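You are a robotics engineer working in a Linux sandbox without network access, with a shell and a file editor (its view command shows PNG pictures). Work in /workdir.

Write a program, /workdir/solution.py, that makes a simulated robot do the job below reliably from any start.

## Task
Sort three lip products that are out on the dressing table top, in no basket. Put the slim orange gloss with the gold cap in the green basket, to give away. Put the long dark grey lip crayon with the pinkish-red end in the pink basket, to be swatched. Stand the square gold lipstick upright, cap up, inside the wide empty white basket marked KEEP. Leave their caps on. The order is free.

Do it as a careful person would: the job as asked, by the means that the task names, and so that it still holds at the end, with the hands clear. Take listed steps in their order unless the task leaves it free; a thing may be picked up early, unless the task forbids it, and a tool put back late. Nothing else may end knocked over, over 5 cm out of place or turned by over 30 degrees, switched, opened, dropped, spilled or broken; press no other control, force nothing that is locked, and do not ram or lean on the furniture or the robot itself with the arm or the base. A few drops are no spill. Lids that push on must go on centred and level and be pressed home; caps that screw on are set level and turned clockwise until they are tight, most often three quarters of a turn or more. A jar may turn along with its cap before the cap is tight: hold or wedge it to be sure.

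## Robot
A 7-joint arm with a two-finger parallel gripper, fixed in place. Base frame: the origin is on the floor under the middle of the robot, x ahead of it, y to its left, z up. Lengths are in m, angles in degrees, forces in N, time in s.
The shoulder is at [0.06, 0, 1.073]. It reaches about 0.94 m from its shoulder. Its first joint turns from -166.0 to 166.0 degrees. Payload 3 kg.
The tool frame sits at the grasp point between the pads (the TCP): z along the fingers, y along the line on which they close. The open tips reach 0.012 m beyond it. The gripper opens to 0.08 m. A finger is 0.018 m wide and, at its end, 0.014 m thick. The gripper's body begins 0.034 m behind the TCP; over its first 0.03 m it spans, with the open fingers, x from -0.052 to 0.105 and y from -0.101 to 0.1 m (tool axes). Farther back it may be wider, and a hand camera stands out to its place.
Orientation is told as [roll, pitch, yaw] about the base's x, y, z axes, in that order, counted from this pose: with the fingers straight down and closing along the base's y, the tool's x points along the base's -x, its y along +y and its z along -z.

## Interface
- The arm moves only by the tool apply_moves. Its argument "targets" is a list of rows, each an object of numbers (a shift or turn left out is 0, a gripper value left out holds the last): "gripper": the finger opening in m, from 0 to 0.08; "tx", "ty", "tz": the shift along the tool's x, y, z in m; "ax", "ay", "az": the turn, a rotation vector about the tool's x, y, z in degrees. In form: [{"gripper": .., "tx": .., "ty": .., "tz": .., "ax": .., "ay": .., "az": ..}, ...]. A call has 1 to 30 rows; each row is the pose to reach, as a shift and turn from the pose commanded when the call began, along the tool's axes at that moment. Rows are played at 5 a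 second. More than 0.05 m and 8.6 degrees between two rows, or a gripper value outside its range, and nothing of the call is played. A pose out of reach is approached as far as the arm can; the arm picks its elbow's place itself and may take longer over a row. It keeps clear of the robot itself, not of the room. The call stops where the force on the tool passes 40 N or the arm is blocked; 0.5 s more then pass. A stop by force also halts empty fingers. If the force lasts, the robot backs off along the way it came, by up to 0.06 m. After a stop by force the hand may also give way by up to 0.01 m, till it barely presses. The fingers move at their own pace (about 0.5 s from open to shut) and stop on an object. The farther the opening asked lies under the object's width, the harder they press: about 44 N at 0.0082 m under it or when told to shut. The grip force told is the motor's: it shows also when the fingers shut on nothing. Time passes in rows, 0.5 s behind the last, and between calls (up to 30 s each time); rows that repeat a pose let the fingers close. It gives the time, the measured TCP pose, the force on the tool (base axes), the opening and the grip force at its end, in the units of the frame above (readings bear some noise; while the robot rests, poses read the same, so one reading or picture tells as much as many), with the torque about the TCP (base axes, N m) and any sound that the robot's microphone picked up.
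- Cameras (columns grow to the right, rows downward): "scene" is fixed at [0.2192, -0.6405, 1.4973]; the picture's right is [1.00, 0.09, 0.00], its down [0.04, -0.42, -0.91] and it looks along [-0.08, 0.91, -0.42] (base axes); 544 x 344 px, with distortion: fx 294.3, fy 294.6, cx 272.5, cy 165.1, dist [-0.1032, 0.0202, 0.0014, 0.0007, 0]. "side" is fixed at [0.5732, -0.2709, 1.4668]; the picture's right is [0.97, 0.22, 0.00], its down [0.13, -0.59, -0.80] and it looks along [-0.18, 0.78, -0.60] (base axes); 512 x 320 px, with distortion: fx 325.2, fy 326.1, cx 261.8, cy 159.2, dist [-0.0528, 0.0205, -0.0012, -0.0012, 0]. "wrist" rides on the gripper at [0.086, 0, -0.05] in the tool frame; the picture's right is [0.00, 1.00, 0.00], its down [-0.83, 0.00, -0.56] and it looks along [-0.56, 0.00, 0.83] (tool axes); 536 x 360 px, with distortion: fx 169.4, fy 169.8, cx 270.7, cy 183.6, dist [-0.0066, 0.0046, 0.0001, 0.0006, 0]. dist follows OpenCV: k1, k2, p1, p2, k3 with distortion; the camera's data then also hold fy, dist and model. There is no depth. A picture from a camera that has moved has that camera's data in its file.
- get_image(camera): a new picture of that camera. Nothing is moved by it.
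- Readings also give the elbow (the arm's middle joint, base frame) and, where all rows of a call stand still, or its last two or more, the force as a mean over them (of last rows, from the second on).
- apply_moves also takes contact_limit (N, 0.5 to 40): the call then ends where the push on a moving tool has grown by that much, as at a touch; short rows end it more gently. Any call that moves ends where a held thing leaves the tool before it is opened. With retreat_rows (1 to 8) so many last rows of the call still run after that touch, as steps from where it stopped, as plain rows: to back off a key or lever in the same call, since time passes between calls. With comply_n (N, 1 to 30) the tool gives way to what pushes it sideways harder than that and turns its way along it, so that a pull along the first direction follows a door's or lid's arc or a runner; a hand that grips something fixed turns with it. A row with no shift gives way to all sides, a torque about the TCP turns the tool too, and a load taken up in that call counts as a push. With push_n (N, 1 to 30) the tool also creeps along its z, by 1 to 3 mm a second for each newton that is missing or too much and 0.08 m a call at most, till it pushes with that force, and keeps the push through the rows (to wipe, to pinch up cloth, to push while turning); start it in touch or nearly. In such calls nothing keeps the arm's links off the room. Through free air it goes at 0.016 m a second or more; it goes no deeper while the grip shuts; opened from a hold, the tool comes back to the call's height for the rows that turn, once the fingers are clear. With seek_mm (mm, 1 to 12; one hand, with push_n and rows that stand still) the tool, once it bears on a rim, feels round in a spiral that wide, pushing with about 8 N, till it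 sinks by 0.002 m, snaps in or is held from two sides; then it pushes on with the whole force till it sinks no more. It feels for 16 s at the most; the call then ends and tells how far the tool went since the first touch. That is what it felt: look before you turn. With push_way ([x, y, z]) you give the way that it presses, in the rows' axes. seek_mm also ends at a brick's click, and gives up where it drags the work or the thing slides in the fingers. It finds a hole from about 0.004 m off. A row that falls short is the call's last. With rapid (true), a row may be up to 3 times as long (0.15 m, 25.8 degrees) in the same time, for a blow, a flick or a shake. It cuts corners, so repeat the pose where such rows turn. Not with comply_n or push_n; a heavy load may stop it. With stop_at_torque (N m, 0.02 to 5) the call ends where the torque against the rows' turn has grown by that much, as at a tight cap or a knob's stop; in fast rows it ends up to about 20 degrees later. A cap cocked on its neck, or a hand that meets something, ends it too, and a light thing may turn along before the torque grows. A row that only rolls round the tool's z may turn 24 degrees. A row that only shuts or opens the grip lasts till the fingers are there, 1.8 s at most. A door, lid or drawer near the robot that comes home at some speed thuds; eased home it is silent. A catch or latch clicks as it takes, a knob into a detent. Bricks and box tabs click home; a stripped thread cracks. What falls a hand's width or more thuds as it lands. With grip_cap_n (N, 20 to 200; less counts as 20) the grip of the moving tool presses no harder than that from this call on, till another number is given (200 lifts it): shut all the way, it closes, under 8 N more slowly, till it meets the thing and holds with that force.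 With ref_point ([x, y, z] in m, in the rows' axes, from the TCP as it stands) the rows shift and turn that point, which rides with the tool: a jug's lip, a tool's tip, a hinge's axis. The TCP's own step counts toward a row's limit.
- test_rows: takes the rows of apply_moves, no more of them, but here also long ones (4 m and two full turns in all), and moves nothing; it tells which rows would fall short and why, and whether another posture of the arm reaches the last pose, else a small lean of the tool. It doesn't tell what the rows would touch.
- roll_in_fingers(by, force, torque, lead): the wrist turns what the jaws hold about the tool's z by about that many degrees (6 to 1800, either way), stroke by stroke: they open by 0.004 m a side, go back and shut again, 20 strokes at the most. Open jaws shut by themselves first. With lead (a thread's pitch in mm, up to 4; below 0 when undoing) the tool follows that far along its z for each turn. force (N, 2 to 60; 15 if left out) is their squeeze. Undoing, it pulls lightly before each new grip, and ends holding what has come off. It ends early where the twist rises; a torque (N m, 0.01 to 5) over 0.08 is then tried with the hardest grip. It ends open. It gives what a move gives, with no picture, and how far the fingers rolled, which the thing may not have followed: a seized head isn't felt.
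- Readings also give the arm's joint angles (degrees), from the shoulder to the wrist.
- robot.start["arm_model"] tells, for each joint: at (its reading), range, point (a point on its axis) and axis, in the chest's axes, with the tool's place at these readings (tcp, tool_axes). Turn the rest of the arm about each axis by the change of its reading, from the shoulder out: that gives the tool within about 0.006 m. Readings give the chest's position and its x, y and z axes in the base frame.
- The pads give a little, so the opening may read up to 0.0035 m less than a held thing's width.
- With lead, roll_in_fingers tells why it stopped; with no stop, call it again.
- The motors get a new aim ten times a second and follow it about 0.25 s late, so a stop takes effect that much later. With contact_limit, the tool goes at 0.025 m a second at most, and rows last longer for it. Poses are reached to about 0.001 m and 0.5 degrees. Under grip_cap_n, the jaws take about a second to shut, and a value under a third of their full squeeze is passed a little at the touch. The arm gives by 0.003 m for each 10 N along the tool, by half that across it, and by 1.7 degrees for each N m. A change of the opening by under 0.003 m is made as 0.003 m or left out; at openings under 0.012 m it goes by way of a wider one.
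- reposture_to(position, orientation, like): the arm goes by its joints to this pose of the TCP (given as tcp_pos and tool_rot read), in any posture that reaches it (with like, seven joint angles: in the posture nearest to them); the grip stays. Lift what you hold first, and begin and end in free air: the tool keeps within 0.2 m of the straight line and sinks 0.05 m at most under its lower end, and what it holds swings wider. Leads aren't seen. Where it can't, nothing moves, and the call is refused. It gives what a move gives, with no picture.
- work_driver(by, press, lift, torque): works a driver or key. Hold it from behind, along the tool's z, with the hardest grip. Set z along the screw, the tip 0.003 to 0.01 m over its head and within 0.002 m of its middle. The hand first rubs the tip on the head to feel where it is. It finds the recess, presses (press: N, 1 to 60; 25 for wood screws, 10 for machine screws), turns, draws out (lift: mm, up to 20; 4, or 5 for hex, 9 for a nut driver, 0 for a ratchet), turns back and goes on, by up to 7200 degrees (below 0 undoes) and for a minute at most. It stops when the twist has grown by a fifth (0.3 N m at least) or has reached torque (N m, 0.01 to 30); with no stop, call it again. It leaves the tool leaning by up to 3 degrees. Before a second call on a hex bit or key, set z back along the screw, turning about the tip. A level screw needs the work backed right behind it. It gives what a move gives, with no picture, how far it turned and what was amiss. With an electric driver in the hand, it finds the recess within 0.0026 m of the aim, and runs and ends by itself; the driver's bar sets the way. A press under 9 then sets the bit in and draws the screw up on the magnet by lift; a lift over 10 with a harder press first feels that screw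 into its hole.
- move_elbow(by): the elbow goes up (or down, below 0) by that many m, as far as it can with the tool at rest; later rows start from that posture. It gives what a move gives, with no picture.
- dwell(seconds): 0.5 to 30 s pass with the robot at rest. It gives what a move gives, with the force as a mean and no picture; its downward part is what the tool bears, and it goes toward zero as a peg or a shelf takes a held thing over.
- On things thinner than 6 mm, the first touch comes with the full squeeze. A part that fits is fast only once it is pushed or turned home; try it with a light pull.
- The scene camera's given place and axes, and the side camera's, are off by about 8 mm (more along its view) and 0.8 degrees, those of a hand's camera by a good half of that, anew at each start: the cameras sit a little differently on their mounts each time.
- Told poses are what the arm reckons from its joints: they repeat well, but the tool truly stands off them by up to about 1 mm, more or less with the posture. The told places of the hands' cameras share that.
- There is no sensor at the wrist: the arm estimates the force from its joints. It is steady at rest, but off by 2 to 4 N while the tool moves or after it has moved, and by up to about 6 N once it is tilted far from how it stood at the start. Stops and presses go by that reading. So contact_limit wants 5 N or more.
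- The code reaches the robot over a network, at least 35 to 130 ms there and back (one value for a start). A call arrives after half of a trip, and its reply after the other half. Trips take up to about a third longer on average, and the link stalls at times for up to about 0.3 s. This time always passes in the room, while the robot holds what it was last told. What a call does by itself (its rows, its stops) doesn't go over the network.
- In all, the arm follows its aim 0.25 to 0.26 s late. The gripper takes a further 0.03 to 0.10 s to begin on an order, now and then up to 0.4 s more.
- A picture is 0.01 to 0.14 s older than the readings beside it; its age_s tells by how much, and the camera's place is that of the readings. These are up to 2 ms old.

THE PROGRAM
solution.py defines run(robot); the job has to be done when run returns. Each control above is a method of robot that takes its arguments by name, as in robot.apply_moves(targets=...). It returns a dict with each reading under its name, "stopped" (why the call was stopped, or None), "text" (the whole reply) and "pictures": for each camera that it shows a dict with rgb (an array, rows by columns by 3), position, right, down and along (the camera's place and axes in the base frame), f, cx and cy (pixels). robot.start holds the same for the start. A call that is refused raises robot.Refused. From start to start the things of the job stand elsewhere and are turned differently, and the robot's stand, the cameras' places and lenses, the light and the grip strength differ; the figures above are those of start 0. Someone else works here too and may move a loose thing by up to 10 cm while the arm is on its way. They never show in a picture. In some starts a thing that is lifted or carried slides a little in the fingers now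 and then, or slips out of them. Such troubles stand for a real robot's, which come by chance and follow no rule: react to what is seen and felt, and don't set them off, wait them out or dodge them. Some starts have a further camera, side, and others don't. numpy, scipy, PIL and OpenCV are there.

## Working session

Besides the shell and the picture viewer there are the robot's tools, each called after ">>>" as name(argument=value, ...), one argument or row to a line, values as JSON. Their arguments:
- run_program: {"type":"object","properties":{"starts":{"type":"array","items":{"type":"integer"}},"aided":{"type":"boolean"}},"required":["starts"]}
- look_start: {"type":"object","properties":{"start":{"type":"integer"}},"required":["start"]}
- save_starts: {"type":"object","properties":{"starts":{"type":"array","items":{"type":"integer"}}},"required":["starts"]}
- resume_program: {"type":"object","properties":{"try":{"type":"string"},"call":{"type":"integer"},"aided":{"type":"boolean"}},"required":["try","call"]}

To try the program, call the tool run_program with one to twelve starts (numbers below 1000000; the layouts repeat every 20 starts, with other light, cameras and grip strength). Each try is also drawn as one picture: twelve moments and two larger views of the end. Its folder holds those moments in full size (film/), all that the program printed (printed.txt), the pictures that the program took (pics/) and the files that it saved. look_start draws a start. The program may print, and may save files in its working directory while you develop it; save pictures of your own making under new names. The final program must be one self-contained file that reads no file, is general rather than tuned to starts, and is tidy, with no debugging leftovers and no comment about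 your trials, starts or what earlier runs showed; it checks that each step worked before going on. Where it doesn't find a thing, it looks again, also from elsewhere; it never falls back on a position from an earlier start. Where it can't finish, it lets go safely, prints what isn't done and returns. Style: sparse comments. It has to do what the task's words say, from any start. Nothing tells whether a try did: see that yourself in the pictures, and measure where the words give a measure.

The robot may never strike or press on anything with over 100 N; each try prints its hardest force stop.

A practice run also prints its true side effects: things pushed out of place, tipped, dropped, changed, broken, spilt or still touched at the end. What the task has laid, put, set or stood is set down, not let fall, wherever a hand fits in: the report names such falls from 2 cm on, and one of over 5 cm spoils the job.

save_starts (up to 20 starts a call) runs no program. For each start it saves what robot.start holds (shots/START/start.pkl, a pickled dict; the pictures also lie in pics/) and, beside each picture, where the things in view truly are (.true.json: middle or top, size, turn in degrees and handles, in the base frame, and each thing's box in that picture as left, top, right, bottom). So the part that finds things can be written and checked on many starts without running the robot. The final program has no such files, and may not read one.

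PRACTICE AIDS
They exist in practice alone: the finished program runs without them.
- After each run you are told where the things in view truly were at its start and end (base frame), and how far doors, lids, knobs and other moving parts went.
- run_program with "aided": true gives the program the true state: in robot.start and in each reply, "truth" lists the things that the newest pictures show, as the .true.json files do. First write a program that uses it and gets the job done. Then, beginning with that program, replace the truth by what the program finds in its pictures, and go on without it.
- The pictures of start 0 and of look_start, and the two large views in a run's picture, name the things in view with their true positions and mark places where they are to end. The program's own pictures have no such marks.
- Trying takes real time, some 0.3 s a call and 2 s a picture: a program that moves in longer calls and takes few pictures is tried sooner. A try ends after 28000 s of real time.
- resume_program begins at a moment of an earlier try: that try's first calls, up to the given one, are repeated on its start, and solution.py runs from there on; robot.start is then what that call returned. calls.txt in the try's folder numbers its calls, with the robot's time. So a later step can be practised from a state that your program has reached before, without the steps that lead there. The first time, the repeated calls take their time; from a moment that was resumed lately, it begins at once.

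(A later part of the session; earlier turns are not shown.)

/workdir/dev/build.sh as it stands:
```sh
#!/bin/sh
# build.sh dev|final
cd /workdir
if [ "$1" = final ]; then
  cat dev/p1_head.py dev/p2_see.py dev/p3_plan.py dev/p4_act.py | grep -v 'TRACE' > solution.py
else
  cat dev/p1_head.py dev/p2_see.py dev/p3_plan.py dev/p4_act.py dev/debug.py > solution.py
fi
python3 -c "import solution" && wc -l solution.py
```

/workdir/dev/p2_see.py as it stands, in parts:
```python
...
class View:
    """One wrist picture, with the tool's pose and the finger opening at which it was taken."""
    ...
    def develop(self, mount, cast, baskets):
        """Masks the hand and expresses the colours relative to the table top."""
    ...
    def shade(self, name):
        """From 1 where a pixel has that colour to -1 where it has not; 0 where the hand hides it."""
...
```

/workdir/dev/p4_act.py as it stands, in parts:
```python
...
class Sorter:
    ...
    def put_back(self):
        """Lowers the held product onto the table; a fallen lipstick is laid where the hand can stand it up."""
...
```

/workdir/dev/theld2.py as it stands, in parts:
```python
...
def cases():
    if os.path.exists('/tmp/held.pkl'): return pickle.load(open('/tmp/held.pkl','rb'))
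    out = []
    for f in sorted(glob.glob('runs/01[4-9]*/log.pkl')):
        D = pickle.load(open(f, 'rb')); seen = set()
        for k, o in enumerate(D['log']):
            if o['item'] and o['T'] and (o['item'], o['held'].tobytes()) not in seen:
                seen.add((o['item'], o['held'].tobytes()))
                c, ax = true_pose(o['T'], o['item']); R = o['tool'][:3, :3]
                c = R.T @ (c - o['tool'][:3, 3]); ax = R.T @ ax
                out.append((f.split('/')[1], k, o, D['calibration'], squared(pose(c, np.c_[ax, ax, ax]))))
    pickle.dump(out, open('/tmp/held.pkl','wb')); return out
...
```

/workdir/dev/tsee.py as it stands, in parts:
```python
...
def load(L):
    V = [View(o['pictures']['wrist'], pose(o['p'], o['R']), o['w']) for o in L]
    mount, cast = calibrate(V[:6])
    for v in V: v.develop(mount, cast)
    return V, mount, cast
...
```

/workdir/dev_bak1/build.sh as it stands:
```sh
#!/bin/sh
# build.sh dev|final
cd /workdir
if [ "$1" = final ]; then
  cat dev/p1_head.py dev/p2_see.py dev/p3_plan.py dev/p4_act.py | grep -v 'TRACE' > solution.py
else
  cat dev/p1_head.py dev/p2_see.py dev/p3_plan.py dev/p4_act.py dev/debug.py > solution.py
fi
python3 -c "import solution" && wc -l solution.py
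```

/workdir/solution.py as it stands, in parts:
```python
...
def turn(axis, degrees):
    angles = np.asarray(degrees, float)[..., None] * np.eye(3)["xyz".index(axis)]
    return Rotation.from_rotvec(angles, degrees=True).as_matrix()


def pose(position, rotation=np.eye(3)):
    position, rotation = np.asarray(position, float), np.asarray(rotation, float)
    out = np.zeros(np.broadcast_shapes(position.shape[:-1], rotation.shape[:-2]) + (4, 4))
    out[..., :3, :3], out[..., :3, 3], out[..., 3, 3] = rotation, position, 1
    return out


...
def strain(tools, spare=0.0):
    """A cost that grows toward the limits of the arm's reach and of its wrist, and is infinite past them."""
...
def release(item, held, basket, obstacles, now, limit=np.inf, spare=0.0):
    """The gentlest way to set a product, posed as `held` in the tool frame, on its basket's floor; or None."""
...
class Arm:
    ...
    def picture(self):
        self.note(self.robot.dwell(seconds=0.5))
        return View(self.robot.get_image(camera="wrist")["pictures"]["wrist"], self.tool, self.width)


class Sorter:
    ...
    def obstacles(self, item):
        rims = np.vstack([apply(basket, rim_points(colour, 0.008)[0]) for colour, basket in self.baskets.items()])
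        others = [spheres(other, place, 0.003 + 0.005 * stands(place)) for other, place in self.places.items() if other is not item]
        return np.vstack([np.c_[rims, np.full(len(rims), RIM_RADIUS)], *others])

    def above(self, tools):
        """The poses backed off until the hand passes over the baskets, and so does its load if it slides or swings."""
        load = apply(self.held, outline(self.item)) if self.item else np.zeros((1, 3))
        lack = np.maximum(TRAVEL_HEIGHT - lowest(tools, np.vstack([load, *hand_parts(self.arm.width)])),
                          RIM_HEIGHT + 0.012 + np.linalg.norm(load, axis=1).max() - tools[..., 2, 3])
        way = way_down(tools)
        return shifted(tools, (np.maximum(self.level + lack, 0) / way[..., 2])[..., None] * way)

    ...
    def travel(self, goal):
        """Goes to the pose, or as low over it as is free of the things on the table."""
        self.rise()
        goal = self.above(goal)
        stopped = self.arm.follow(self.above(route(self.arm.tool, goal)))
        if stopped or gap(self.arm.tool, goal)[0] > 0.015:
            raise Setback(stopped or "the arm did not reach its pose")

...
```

```bash
cd /workdir && cut -c1-190 runs/021_start100/trace.txt | sed -n 20,130p; cat dev/inhand.py
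```

```text
    square gold lipstick 0.72 0.97 False [0.389 0.503 0.794] [0. 0. 1.]
    square gold lipstick 0.72 0.97 False [0.389 0.503 0.794] [0. 0. 1.]
    square gold lipstick 0.72 0.97 False [0.389 0.503 0.794] [-0.  0.  1.]
    dark grey lip crayon 0.42 0.97 False [0.348 0.602 0.758] [0.71 0.7  0.  ]
    dark grey lip crayon 0.42 0.97 False [0.348 0.602 0.758] [0.71 0.7  0.  ]
    dark grey lip crayon 0.42 0.97 False [0.348 0.602 0.758] [0.71 0.7  0.  ]
    dark grey lip crayon 0.42 0.97 False [0.348 0.602 0.758] [0.71 0.7  0.  ]
    orange gloss 0.5 1.0 False [0.266 0.659 0.758] [0.74 0.67 0.  ]
    orange gloss 0.5 1.0 False [0.266 0.659 0.758] [0.74 0.67 0.  ]
    orange gloss 0.5 1.0 False [0.266 0.659 0.758] [0.74 0.67 0.  ]
    orange gloss 0.5 1.0 False [0.267 0.66  0.758] [0.74 0.68 0.  ]
>> take square gold lipstick
20 apply 1  t=56.4 [0.0834, 0.6603, 1.0202] [0.1, 10.1, 87.8] F [-0.1, 0.3, -1.1] w 0.052  
21 apply 13  t=59.8 [0.3892, 0.5037, 0.8754] [0.1, -9.0, 134.7] F [-0.2, -0.2, -0.4] w 0.052  
23 picture 6
    square gold lipstick 0.79 0.85 False [0.389 0.501 0.794] [0. 0. 1.]
24 apply 1  t=62.3 [0.3899, 0.5013, 0.8742] [0.1, -9.0, 134.6] F [0.2, -0.3, 0.3] w 0.052  
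25 apply 2 8 t=64.6 [0.3891, 0.5008, 0.8299] [-0.2, -8.8, 134.3] F [-0.2, -0.4, 0.7] w 0.052  
26 apply 13 5 t=67.8 [0.3896, 0.5013, 0.8118] [-0.2, -8.8, 134.2] F [0.2, -1.0, -0.3] w 0.052  
27 apply 1  t=69.5 [0.3891, 0.5012, 0.8122] [0.2, -9.0, 134.6] F [0.2, -0.3, -0.9] w 0.0192  
>> deliver square gold lipstick
28 apply 4  t=71.0 [0.3889, 0.5011, 0.9225] [0.0, -9.0, 134.6] F [0.7, -0.5, -1.1] w 0.0192  
29 apply 9  t=73.3 [0.5316, 0.6373, 0.9223] [0.0, -9.1, 74.8] F [0.6, -0.8, -0.4] w 0.0192  
  TRUE square lipstick [0.531, 0.637, 0.875] -105.0 0
31 picture 7
    held 0 0.86 [  0.0209 -17.5465  -0.0002] 1838 2629
    confirm white 0.62 [0.0024 0.1515]
32 apply 1  t=76.0 [0.531, 0.6367, 0.9434] [0.1, -9.1, 74.9] F [-0.7, 0.9, -1.1] w 0.0192  
33 apply 18  t=80.2 [0.5256, 0.6373, 0.9434] [-0.2, 8.5, 179.7] F [0.0, 0.2, -0.8] w 0.0192  
  TRUE square lipstick [0.539, 0.638, 0.898] 0.0 18
35 picture 8
    held 0 1.0 [  0.0093 -94.9215   0.0012] 2750 3248
    confirm white 0.62 [0.0041 0.6183]
The square gold lipstick: as it is held, it can't be set down in its basket.
>> recover square gold lipstick
>> put_back
36 apply 20  t=86.7 [0.3733, 0.5172, 1.0586] [179.3, 76.3, -45.7] F [-1.5, 1.1, 0.6] w 0.0192  
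37 apply 3 8 t=90.6 [0.3732, 0.5168, 0.9734] [178.9, 76.3, -46.2] F [-1.3, 1.1, 1.0] w 0.0192  
38 apply 23 5 t=95.8 [0.3733, 0.5179, 0.9484] [179.0, 76.3, -46.1] F [-2.3, 0.8, 0.3] w 0.0192  
>> let_go 
39 apply 1  t=96.9 [0.3733, 0.5179, 0.9485] [179.0, 76.4, -46.1] F [-2.2, 0.7, 0.7] w 0.0312  
40 apply 4  t=98.3 [0.374, 0.5175, 1.0594] [178.7, 76.5, -46.4] F [-1.8, 1.7, 0.9] w 0.0312  
>> relocate square gold lipstick
41 apply 1  t=99.2 [0.3739, 0.5175, 1.0588] [-179.7, 76.3, -44.8] F [-1.9, 1.7, -0.1] w 0.08  
42 apply 20  t=103.8 [0.3891, 0.5018, 0.9111] [0.0, 0.2, 101.7] F [-1.2, 0.2, 0.5] w 0.08  
  TRUE square lipstick [0.44, 0.445, 0.76] 124.0 90
44 picture 9
45 apply 11  t=107.7 [0.3893, 0.5007, 0.9111] [0.4, -0.1, 26.7] F [-0.3, -0.4, 0.3] w 0.08  
47 picture 10
    square gold lipstick 0.82 1.0 False [0.419 0.463 0.761] [-0.78  0.63  0.  ]
    square gold lipstick 0.82 1.0 False [0.419 0.463 0.761] [-0.78  0.63  0.  ]
    square gold lipstick 0.05 0.86 False [0.402 0.457 0.794] [0. 0. 1.]
    square gold lipstick 0.05 0.86 False [0.402 0.457 0.794] [0. 0. 1.]
    seam [[0.072, 0.016], [0.007, 0.005]]
>> take square gold lipstick
48 apply 1  t=112.0 [0.3894, 0.5007, 0.911] [0.4, -0.1, 26.9] F [-0.2, -0.4, 0.4] w 0.0522  
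49 apply 23  t=117.1 [0.4074, 0.4712, 0.8763] [0.1, 45.2, 140.8] F [-1.5, 0.3, 0.4] w 0.0522  
51 picture 11
    square gold lipstick 0.91 1.0 False [0.419 0.461 0.761] [-0.78  0.63  0.  ]
    seam [[0.237], [0.01]]
52 apply 1  t=119.7 [0.4079, 0.4707, 0.876] [0.1, 45.1, 141.3] F [-1.7, -0.8, -0.7] w 0.0522  
53 apply 4 8 t=123.9 [0.4077, 0.4698, 0.7842] [-0.1, 44.8, 141.1] F [-1.1, 0.5, 0.9] w 0.0522  
54 apply 20 5 t=128.0 [0.4075, 0.4692, 0.7653] [0.0, 44.8, 141.2] F [-1.6, 0.7, 0.8] w 0.0522 stopped in row 18: the force on the tool changed by as much as was ask 
55 apply 7 5 t=129.4 [0.4084, 0.4698, 0.7653] [0.2, 45.3, 141.7] F [-1.2, 1.2, 1.1] w 0.0522 stopped in row 4: the force on the tool changed by as much as was aske 
56 apply 1  t=131.1 [0.4085, 0.4698, 0.7653] [0.2, 45.2, 141.7] F [-0.9, 0.6, 0.4] w 0.0192  
>> deliver square gold lipstick
57 apply 4  t=132.5 [0.4081, 0.4694, 0.8752] [0.2, 45.2, 141.7] F [-0.6, 1.1, -0.4] w 0.0192  
58 apply 24  t=137.9 [0.5044, 0.6436, 0.9206] [-0.3, -41.5, 64.3] F [-1.9, -0.1, 0.7] w 0.0192  
59 apply 1  t=138.8 [0.5086, 0.6498, 0.9178] [0.3, -44.5, 60.3] F [-1.7, 0.1, -0.6] w 0.0192  
  TRUE square lipstick [0.51, 0.655, 0.877] -119.0 1
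61 picture 12
    held 0 0.95 [  0.0025 -15.578   -0.0002] 5007 5401
    confirm white 0.51 [0.0046 1.6265]
62 apply 1  t=141.4 [0.5125, 0.6478, 0.9178] [-0.1, -44.8, 62.2] F [-2.3, 0.0, -0.2] w 0.0192  
63 apply 3 8 t=145.6 [0.5127, 0.6483, 0.8276] [-0.2, -44.9, 62.2] F [-1.8, 0.3, 0.4] w 0.0192  
64 apply 24 5 t=150.3 [0.5132, 0.6471, 0.8082] [-0.2, -44.8, 62.7] F [-1.7, -0.3, 0.7] w 0.0192 stopped in row 21: the force on the tool changed by as much as was ask 
65 apply 13 5 t=152.1 [0.5127, 0.6476, 0.8083] [0.3, -44.9, 62.0] F [-2.3, 0.1, 1.4] w 0.0192 stopped in row 6: the force on the tool changed by as much as was aske 
>> let_go 
66 apply 1  t=153.1 [0.5126, 0.6474, 0.8078] [0.3, -44.9, 62.0] F [-1.9, 0.2, -0.1] w 0.05  
67 apply 4  t=154.6 [0.5122, 0.6472, 0.9046] [0.3, -44.9, 62.0] F [-1.6, -0.1, -0.6] w 0.05  
>> relocate square gold lipstick
68 apply 1  t=155.6 [0.5123, 0.6472, 0.9046] [0.3, -44.9, 62.0] F [-1.6, -0.2, -0.7] w 0.08  
69 apply 12  t=158.5 [0.484, 0.6071, 0.9116] [0.1, 0.1, 25.1] F [-0.3, 1.3, 0.9] w 0.08  
  TRUE square lipstick [0.514, 0.653, 0.768] -118.0 0
71 picture 13
72 apply 11  t=162.4 [0.4837, 0.6071, 0.9108] [0.1, -0.1, 100.2] F [0.2, 0.0, -0.2] w 0.08  
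74 picture 14
    square gold lipstick 0.81 0.96 False [0.514 0.652 0.794] [0. 0. 1.]
    square gold lipstick 0.81 0.96 False [0.514 0.652 0.794] [-0.  0.  1.]
    square gold lipstick 0.28 0.82 False [0.521 0.686 0.761] [-0.22 -0.98  0.  ]
    square gold lipstick 0.26 0.79 False [0.54  0.675 0.761] [-0.76 -0.65  0.  ]
    confirm white 0.56 [0.0031 2.6717]
>> take dark grey lip crayon
75 apply 1  t=167.9 [0.4837, 0.6071, 0.9108] [0.0, -0.1, 100.2] F [0.4, -0.2, -0.2] w 0.0358  
76 apply 11  t=170.6 [0.3319, 0.5851, 0.8759] [0.1, -18.1, 44.5] F [0.0, -0.3, -0.5] w 0.0358  
78 picture 15
    dark grey lip crayon 0.79 1.0 False [0.349 0.602 0.758] [0.71 0.71 0.  ]
79 apply 1  t=174.2 [0.3316, 0.5855, 0.8757] [0.0, -17.9, 44.9] F [-1.9, -0.3, -0.3] w 0.0358  
80 apply 4 8 t=178.4 [0.332, 0.5849, 0.7826] [0.0, -18.0, 44.9] F [-1.0, -0.5, 0.0] w 0.0358  
81 apply 20 5 t=182.6 [0.332, 0.5853, 0.7646] [0.0, -17.9, 44.9] F [-2.0, -0.8, -0.2] w 0.0358 stopped in row 18: the force on the tool changed by as much as was ask 
82 apply 7 5 t=184.1 [0.3312, 0.5857, 0.7646] [-0.1, -18.3, 44.5] F [-1.7, -1.3, 1.3] w 0.0356 stopped in row 5: the force on the tool changed by as much as was aske 
83 apply 1  t=185.5 [0.3313, 0.5852, 0.7646] [-0.1, -18.3, 44.6] F [-0.6, -0.6, 0.0] w 0.0134  
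>> deliver dark grey lip crayon
84 apply 5  t=187.1 [0.3316, 0.5843, 0.9021] [-0.1, -18.2, 44.6] F [0.1, -1.0, -0.4] w 0.0134  
85 apply 14  t=190.5 [0.0134, 0.8233, 0.9016] [-0.1, -9.6, 120.1] F [-0.9, -0.2, -1.1] w 0.0134  
  TRUE lip crayon [0.003, 0.84, 0.891] 33.0 99
87 picture 16
    held 0 0.8 [ 0.0017  1.6894 -0.0001] 1153 1307
    confirm pink 0.74 [0.0023 0.3417]
88 apply 1  t=193.1 [0.0128, 0.8241, 0.9026] [0.0, -9.1, 120.1] F [-0.2, -0.3, -0.6] w 0.0134  
89 apply 4 8 t=197.6 [0.0126, 0.8243, 0.8045] [0.0, -9.1, 120.1] F [0.0, -0.4, -0.3] w 0.0134  
import sys, pickle, glob
TRACE = []
exec(''.join(open(f'dev/{p}.py').read() for p in ('p1_head', 'p2_see', 'p3_plan')))
np.set_printoptions(precision=1, suppress=True, linewidth=220)
NAMES = {LIPSTICK.name: ('square lipstick', 'square lipstick cap', 0.0275), CRAYON.name: ('lip crayon', 'lip crayon cap', 0.002), GLOSS.name: ('lip gloss', 'lip gloss wand cap', 0.01425)}
ITEM = {i.name: i for i in PRODUCTS}
def true_pose(T, name):
    n, c, off = NAMES[name]; t = T[n]
    if name == LIPSTICK.name:
        ax = np.subtract(T[c]['centre'], t['centre']); ax /= np.linalg.norm(ax)
        if t['tilt'] == 0: ax = UP
    else:
        a, b = np.radians(t['yaw'] + 90), np.radians(t['tilt']); ax = np.array([np.cos(a)*np.sin(b), np.sin(a)*np.sin(b), np.cos(b)])
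        if c in T and t['tilt'] != 90:
            d = np.subtract(T[c]['centre'], t['centre'])
            if np.linalg.norm(d) < 0.06 and d[:2] @ ax[:2] < 0: ax[:2] *= -1
    return np.array(t['centre']) + off*ax, ax
if __name__ == '__main__':
  for f in sorted(glob.glob('runs/%s/log.pkl' % sys.argv[1])):
    D = pickle.load(open(f, 'rb')); out = []
    for k, o in enumerate(D['log']):
        if o['item']:
            c, ax = true_pose(o['T'], o['item']); R = o['tool'][:3, :3]
            c = R.T @ (c - o['tool'][:3, 3]); ax = R.T @ ax; h = o['held']
            ang = np.degrees(np.arctan2(-ax[2], ax[0]) - np.arctan2(-h[2, 0], h[0, 0])); ang = (ang + 180) % 360 - 180
            out.append('%d %s %s %.0f' % (k, o['item'].split()[-1][:2], (c - h[:3, 3])*1e3, ang))
    print(f.split('/')[1], ' | '.join(out))
```

```bash
cd /workdir
rm -f /tmp/held.pkl; sed -i "s#runs/01\[4-9\]\*/log.pkl')#runs/01[4-9]*/log.pkl') + glob.glob('runs/02*/log.pkl')#" dev/theld2.py; python3 dev/theld2.py all | grep ' li '
python3 - <<'EOF'
import sys; sys.path.insert(0,'/workdir/dev')
from inhand import *
D=pickle.load(open('/workdir/runs/021_start100/log.pkl','rb'))
o=D['log'][7]; v=View(o['picture'],o['tool'],o['width']).develop(*D['calibration'],{})
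np.set_printoptions(precision=2,linewidth=250)
for row in (200,240,260,280,300,315):
    print(row); print(o['picture']['rgb'][row,238:288:3].T); print(v.colour[0][row,238:288:3]); print(v.colour[1][row,238:288:3]); print(v.colour[2][row,238:288:3])
im=np.hstack([o['picture']['rgb'][150:350,200:330], np.dstack([(v.shade('gold')[150:350,200:330]*127+128).astype('u1')]*3)])
cv2.imwrite('/tmp/a.png',cv2.resize(im[...,::-1],None,fx=4,fy=4,interpolation=cv2.INTER_NEAREST))
EOF
```

```text
14 38 7 li x   3 a  99 true [ 0. -0. -0.] fit [ 3. -2. -0.] out [0. 0. 0.] 0 0.91 4034 4242
14 41 7 li x   6 a 108 true [ 7. 28. -2.] fit [28. -3. -0.] out [ 8. 27. -3.] 0 0.84 689 2907
14 41 8 li x  14 a 105 true [-1. -0.  1.] fit [-0.  0. -0.] out [0. 0. 0.] 0 0.85 2978 2930
14 47 7 li x   0 a  90 true [ 1. -0. -0.] fit [ 1. -1.  0.] out [0. 0. 0.] 0 0.94 5333 5471
14 49 7 li x   3 a  99 true [1. 1. 0.] fit [ 2. -0. -0.] out [0. 0. 0.] 0 0.92 3713 3909
14 50 7 li x   5 a 108 true [ 1. -0.  0.] fit [1. 0. 0.] out [0. 0. 0.] 0 0.93 4529 4575
14 58 7 li x   3 a  99 true [ 1. -1. -0.] fit [ 0.  0. -0.] out [0. 0. 0.] 0 0.94 3511 3525
15 60 16 li x -12 a  18 true [-0.  0. -0.] fit [-4.  6.  2.] out [0. 0. 0.] 0 0.67 1694 1822
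15 62 10 li x   5 a 108 true [ 0.  2. -0.] fit [ 1. -0. -0.] out [0. 0. 0.] 0 0.93 5030 5125
15 69 13 li x -12 a  18 true [ 2. -2.  1.] fit [-4.  5.  2.] out [0. 0. 0.] 0 0.7 1810 2015
15 73 10 li x   4 a 135 true [ 2. -2. -0.] fit [ 2. -6.  1.] out [0. 0. 0.] 0 0.97 5923 6170
15 75 17 li x -12 a  18 true [ 1. -2.  1.] fit [-1.  7.  0.] out [0. 0. 0.] 0 0.86 1274 1632
16 61 10 li x   6 a 108 true [ 1. -4. -0.] fit [-2.  4.  0.] out [0. 0. 0.] 0 0.9 4951 4986
16 63 10 li x   3 a  99 true [ 2. -0.  0.] fit [ 1. -0.  0.] out [0. 0. 0.] 0 0.91 4103 4179
16 64 10 li x   2 a  99 true [-0.  1.  0.] fit [ 1.  1. -0.] out [0. 0. 0.] 0 0.91 3989 4073
16 78 10 li x   2 a  99 true [ 3. -5.  0.] fit [-3.  4. -0.] out [0. 0. 0.] 0 0.96 5046 5218
19 60 13 li x  19 a 142 true [-1. -0.  0.] fit [ 1. -3. -0.] out [0. 0. 0.] 0 0.86 6095 6128
19 75 19 li x   5 a 135 true [ 1. -2. -0.] fit [ 2. -6. -0.] out [0. 0. 0.] 0 0.97 5194 5364
19 87 13 li x   5 a 135 true [ 0. -4.  0.] fit [-0. -7.  0.] out [0. 0. 0.] 0 0.98 4738 4941
19 88 10 li x   6 a 108 true [15. 27. -9.] fit [34. -4.  1.] out [10. 32. -4.] 0 0.97 -12 4135
19 88 11 li x  16 a 103 true [ 4. -5. -4.] fit [-1.  0.  0.] out [0. 0. 0.] 0 0.92 4036 3992
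21 00 7 li x   3 a  99 true [0. 1. 0.] fit [ 21. -18.  -0.] out [ -0.  21. -18.] 0 0.86 1838 2629
21 00 8 li x   3 a  81 true [ -0. -20.  18.] fit [  9. -95.   1.] out [-35. -23. -95.] 0 0.96 2750 3248
21 00 12 li x   7 a 135 true [-1.  0.  0.] fit [  2. -16.  -0.] out [0. 0. 0.] 0 0.95 5007 5401
200
[[189 146 144 190 164 182 190 190 191 191 195 196 197 187 191 192 190]
 [187 145 144 188 147 156 165 164 165 165 168 170 170 168 189 188 188]
 [188 147 145 188 102  77  82  80  81  80  83  84  84 116 188 190 190]]
[-0.07 -0.28 -0.32 -0.07 -0.35 -0.43 -0.37 -0.38 -0.37 -0.37 -0.36 -0.34 -0.34 -0.28 -0.07 -0.07 -0.06]
[0.01 0.01 0.01 0.02 0.11 0.16 0.15 0.15 0.15 0.15 0.15 0.15 0.15 0.11 0.02 0.02 0.02]
[-0.   -0.   -0.   -0.01 -0.35 -0.69 -0.69 -0.7  -0.69 -0.7  -0.69 -0.69 -0.69 -0.38 -0.02  0.    0.  ]
240
[[175 179 184 167 189 223 228 232 234 240 241 247 250 184 171 178 183]
 [176 178 180 147 164 193 196 201 205 210 211 219 225 159 158 176 181]
 [178 180 169  75  79  99 100 104 104 109 109 115 124  79 133 176 182]]
[-0.17 -0.16 -0.19 -0.47 -0.37 -0.21 -0.19 -0.17 -0.15 -0.13 -0.12 -0.08 -0.07 -0.4  -0.29 -0.18 -0.16]
[0.   0.01 0.03 0.13 0.15 0.15 0.15 0.15 0.14 0.14 0.14 0.12 0.1  0.15 0.08 0.02 0.02]
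[-0.   -0.   -0.09 -0.64 -0.71 -0.66 -0.67 -0.66 -0.67 -0.66 -0.66 -0.64 -0.6  -0.68 -0.2  -0.01 -0.  ]
260
[[ 69  69 143 160 255 255 255 255 255 255 254 255 255 145  95  75  75]
 [ 67  66 126 136 241 255 254 255 254 255 253 254 255 119  78  73  74]
 [ 68  64  73  60 142 153 156 158 155 154 152 161 179  52  47  73  75]]
[-1.03 -1.07 -0.66 -0.57 -0.    0.07  0.08  0.08  0.07  0.07  0.07  0.09  0.1  -0.68 -1.   -0.97 -0.96]
[0.03 0.05 0.13 0.16 0.06 0.01 0.01 0.01 0.01 0.01 0.01 0.01 0.02 0.19 0.19 0.04 0.02]
[ 0.   -0.06 -0.57 -0.78 -0.54 -0.51 -0.49 -0.48 -0.49 -0.5  -0.51 -0.45 -0.38 -0.77 -0.48 -0.02  0.  ]
280
[[ 44 105 145 200 255 255 255 255 255 255 254 255 255 156 126  55  50]
 [ 40  90 121 178 255 255 255 255 254 255 254 255 255 130 104  47  47]
 [ 34  49  53  95 200 216 219 220 221 221 218 216 195  57  53  35  43]]
[-1.56 -0.95 -0.69 -0.25  0.16  0.18  0.19  0.19  0.19  0.19  0.18  0.18  0.15 -0.57 -0.81 -1.37 -1.39]
[0.1  0.16 0.18 0.11 0.01 0.01 0.01 0.01 0.01 0.01 0.01 0.01 0.01 0.17 0.2  0.16 0.07]
[-0.15 -0.59 -0.79 -0.59 -0.25 -0.17 -0.16 -0.16 -0.15 -0.15 -0.16 -0.18 -0.28 -0.74 -0.65 -0.28 -0.09]
300
[[176 137 154 255 254 255 255 255 255 254 255 253 255 190 148 159 196]
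 [165 111 124 255 255 255 255 255 255 254 254 253 255 166 120 145 190]
 [148  52  51 186 220 231 234 234 236 236 237 234 214  85  57 124 188]]
[-0.23 -0.75 -0.63  0.12  0.19  0.2   0.21  0.21  0.21  0.21  0.21  0.21  0.18 -0.31 -0.67 -0.34 -0.04]
[0.07 0.21 0.2  0.02 0.   0.01 0.01 0.01 0.01 0.01 0.01 0.01 0.01 0.13 0.21 0.1  0.04]
[-0.13 -0.72 -0.81 -0.32 -0.16 -0.11 -0.1  -0.09 -0.09 -0.08 -0.08 -0.09 -0.19 -0.61 -0.72 -0.17 -0.02]
315
[[125 133 193 255 255 255 255 255 255 255 254 255 255 218 164 149 201]
 [103 106 168 255 255 255 255 255 254 255 255 255 255 197 135 129 194]
 [ 60  44  87 195 217 222 224 226 225 227 228 230 214 111  62  86 191]]
[-0.68 -0.81 -0.3   0.15  0.18  0.19  0.2   0.2   0.2   0.2   0.2   0.2   0.18 -0.16 -0.56 -0.45 -0.03]
[0.18 0.23 0.13 0.01 0.01 0.01 0.01 0.01 0.01 0.01 0.   0.01 0.01 0.1  0.2  0.14 0.04]
[-0.48 -0.83 -0.61 -0.28 -0.17 -0.15 -0.14 -0.13 -0.13 -0.13 -0.12 -0.12 -0.19 -0.54 -0.75 -0.37 -0.03]
```

View /tmp/a.png

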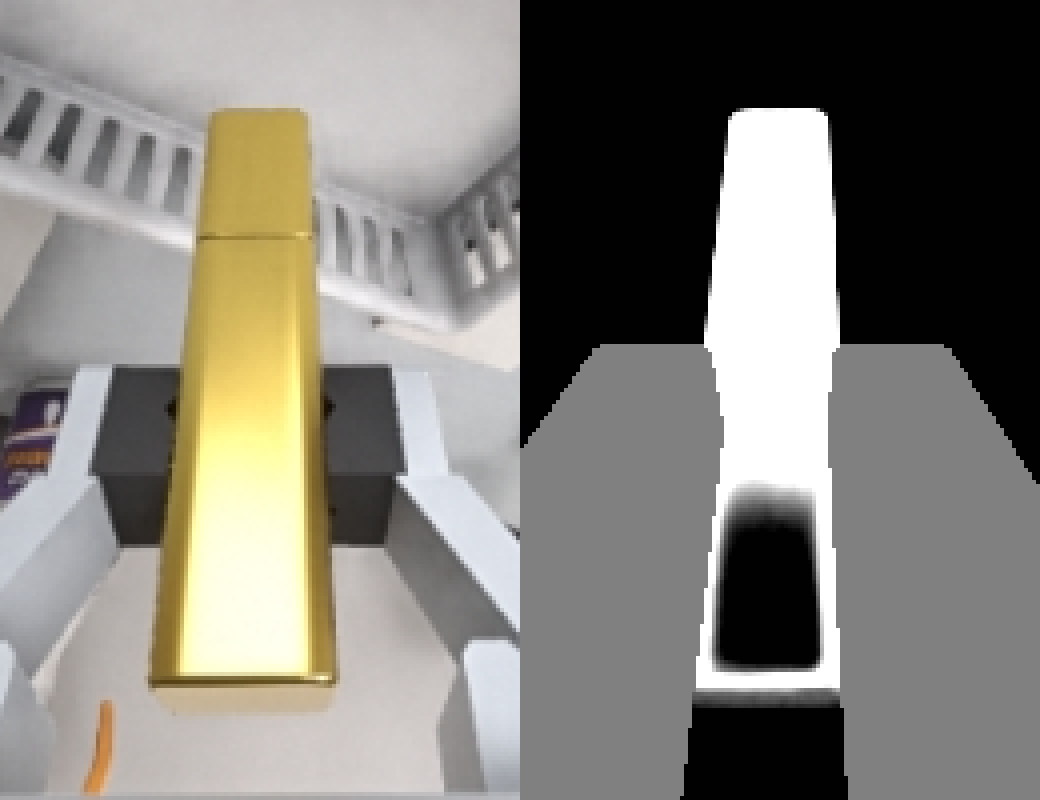

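```bash
cd /workdir && cat > dev/hook_inhand.py <<'EOF'

_deliver = Sorter.deliver
def _gather(self, item):
    move = release(item, self.held, self.baskets[item.basket], self.obstacles(item), self.arm.tool)
    if move is not None:
        angles = (-100, -75, -50, -25, 25, 50, 75, 100) if item.upright else (-80, -40, 40, 80)
        for a in angles:
            tool = pose(move.tool[:3, 3], turn("z", a) @ move.tool[:3, :3])
            if np.isfinite(strain(self.above(tool), 0.004)):
                self.travel(tool)
                self.arm.picture()
    _deliver(self, item)
Sorter.deliver = _gather
EOF
dev/build.sh dev; cat dev/hook_inhand.py >> solution.py
```

```text
1114 solution.py
```

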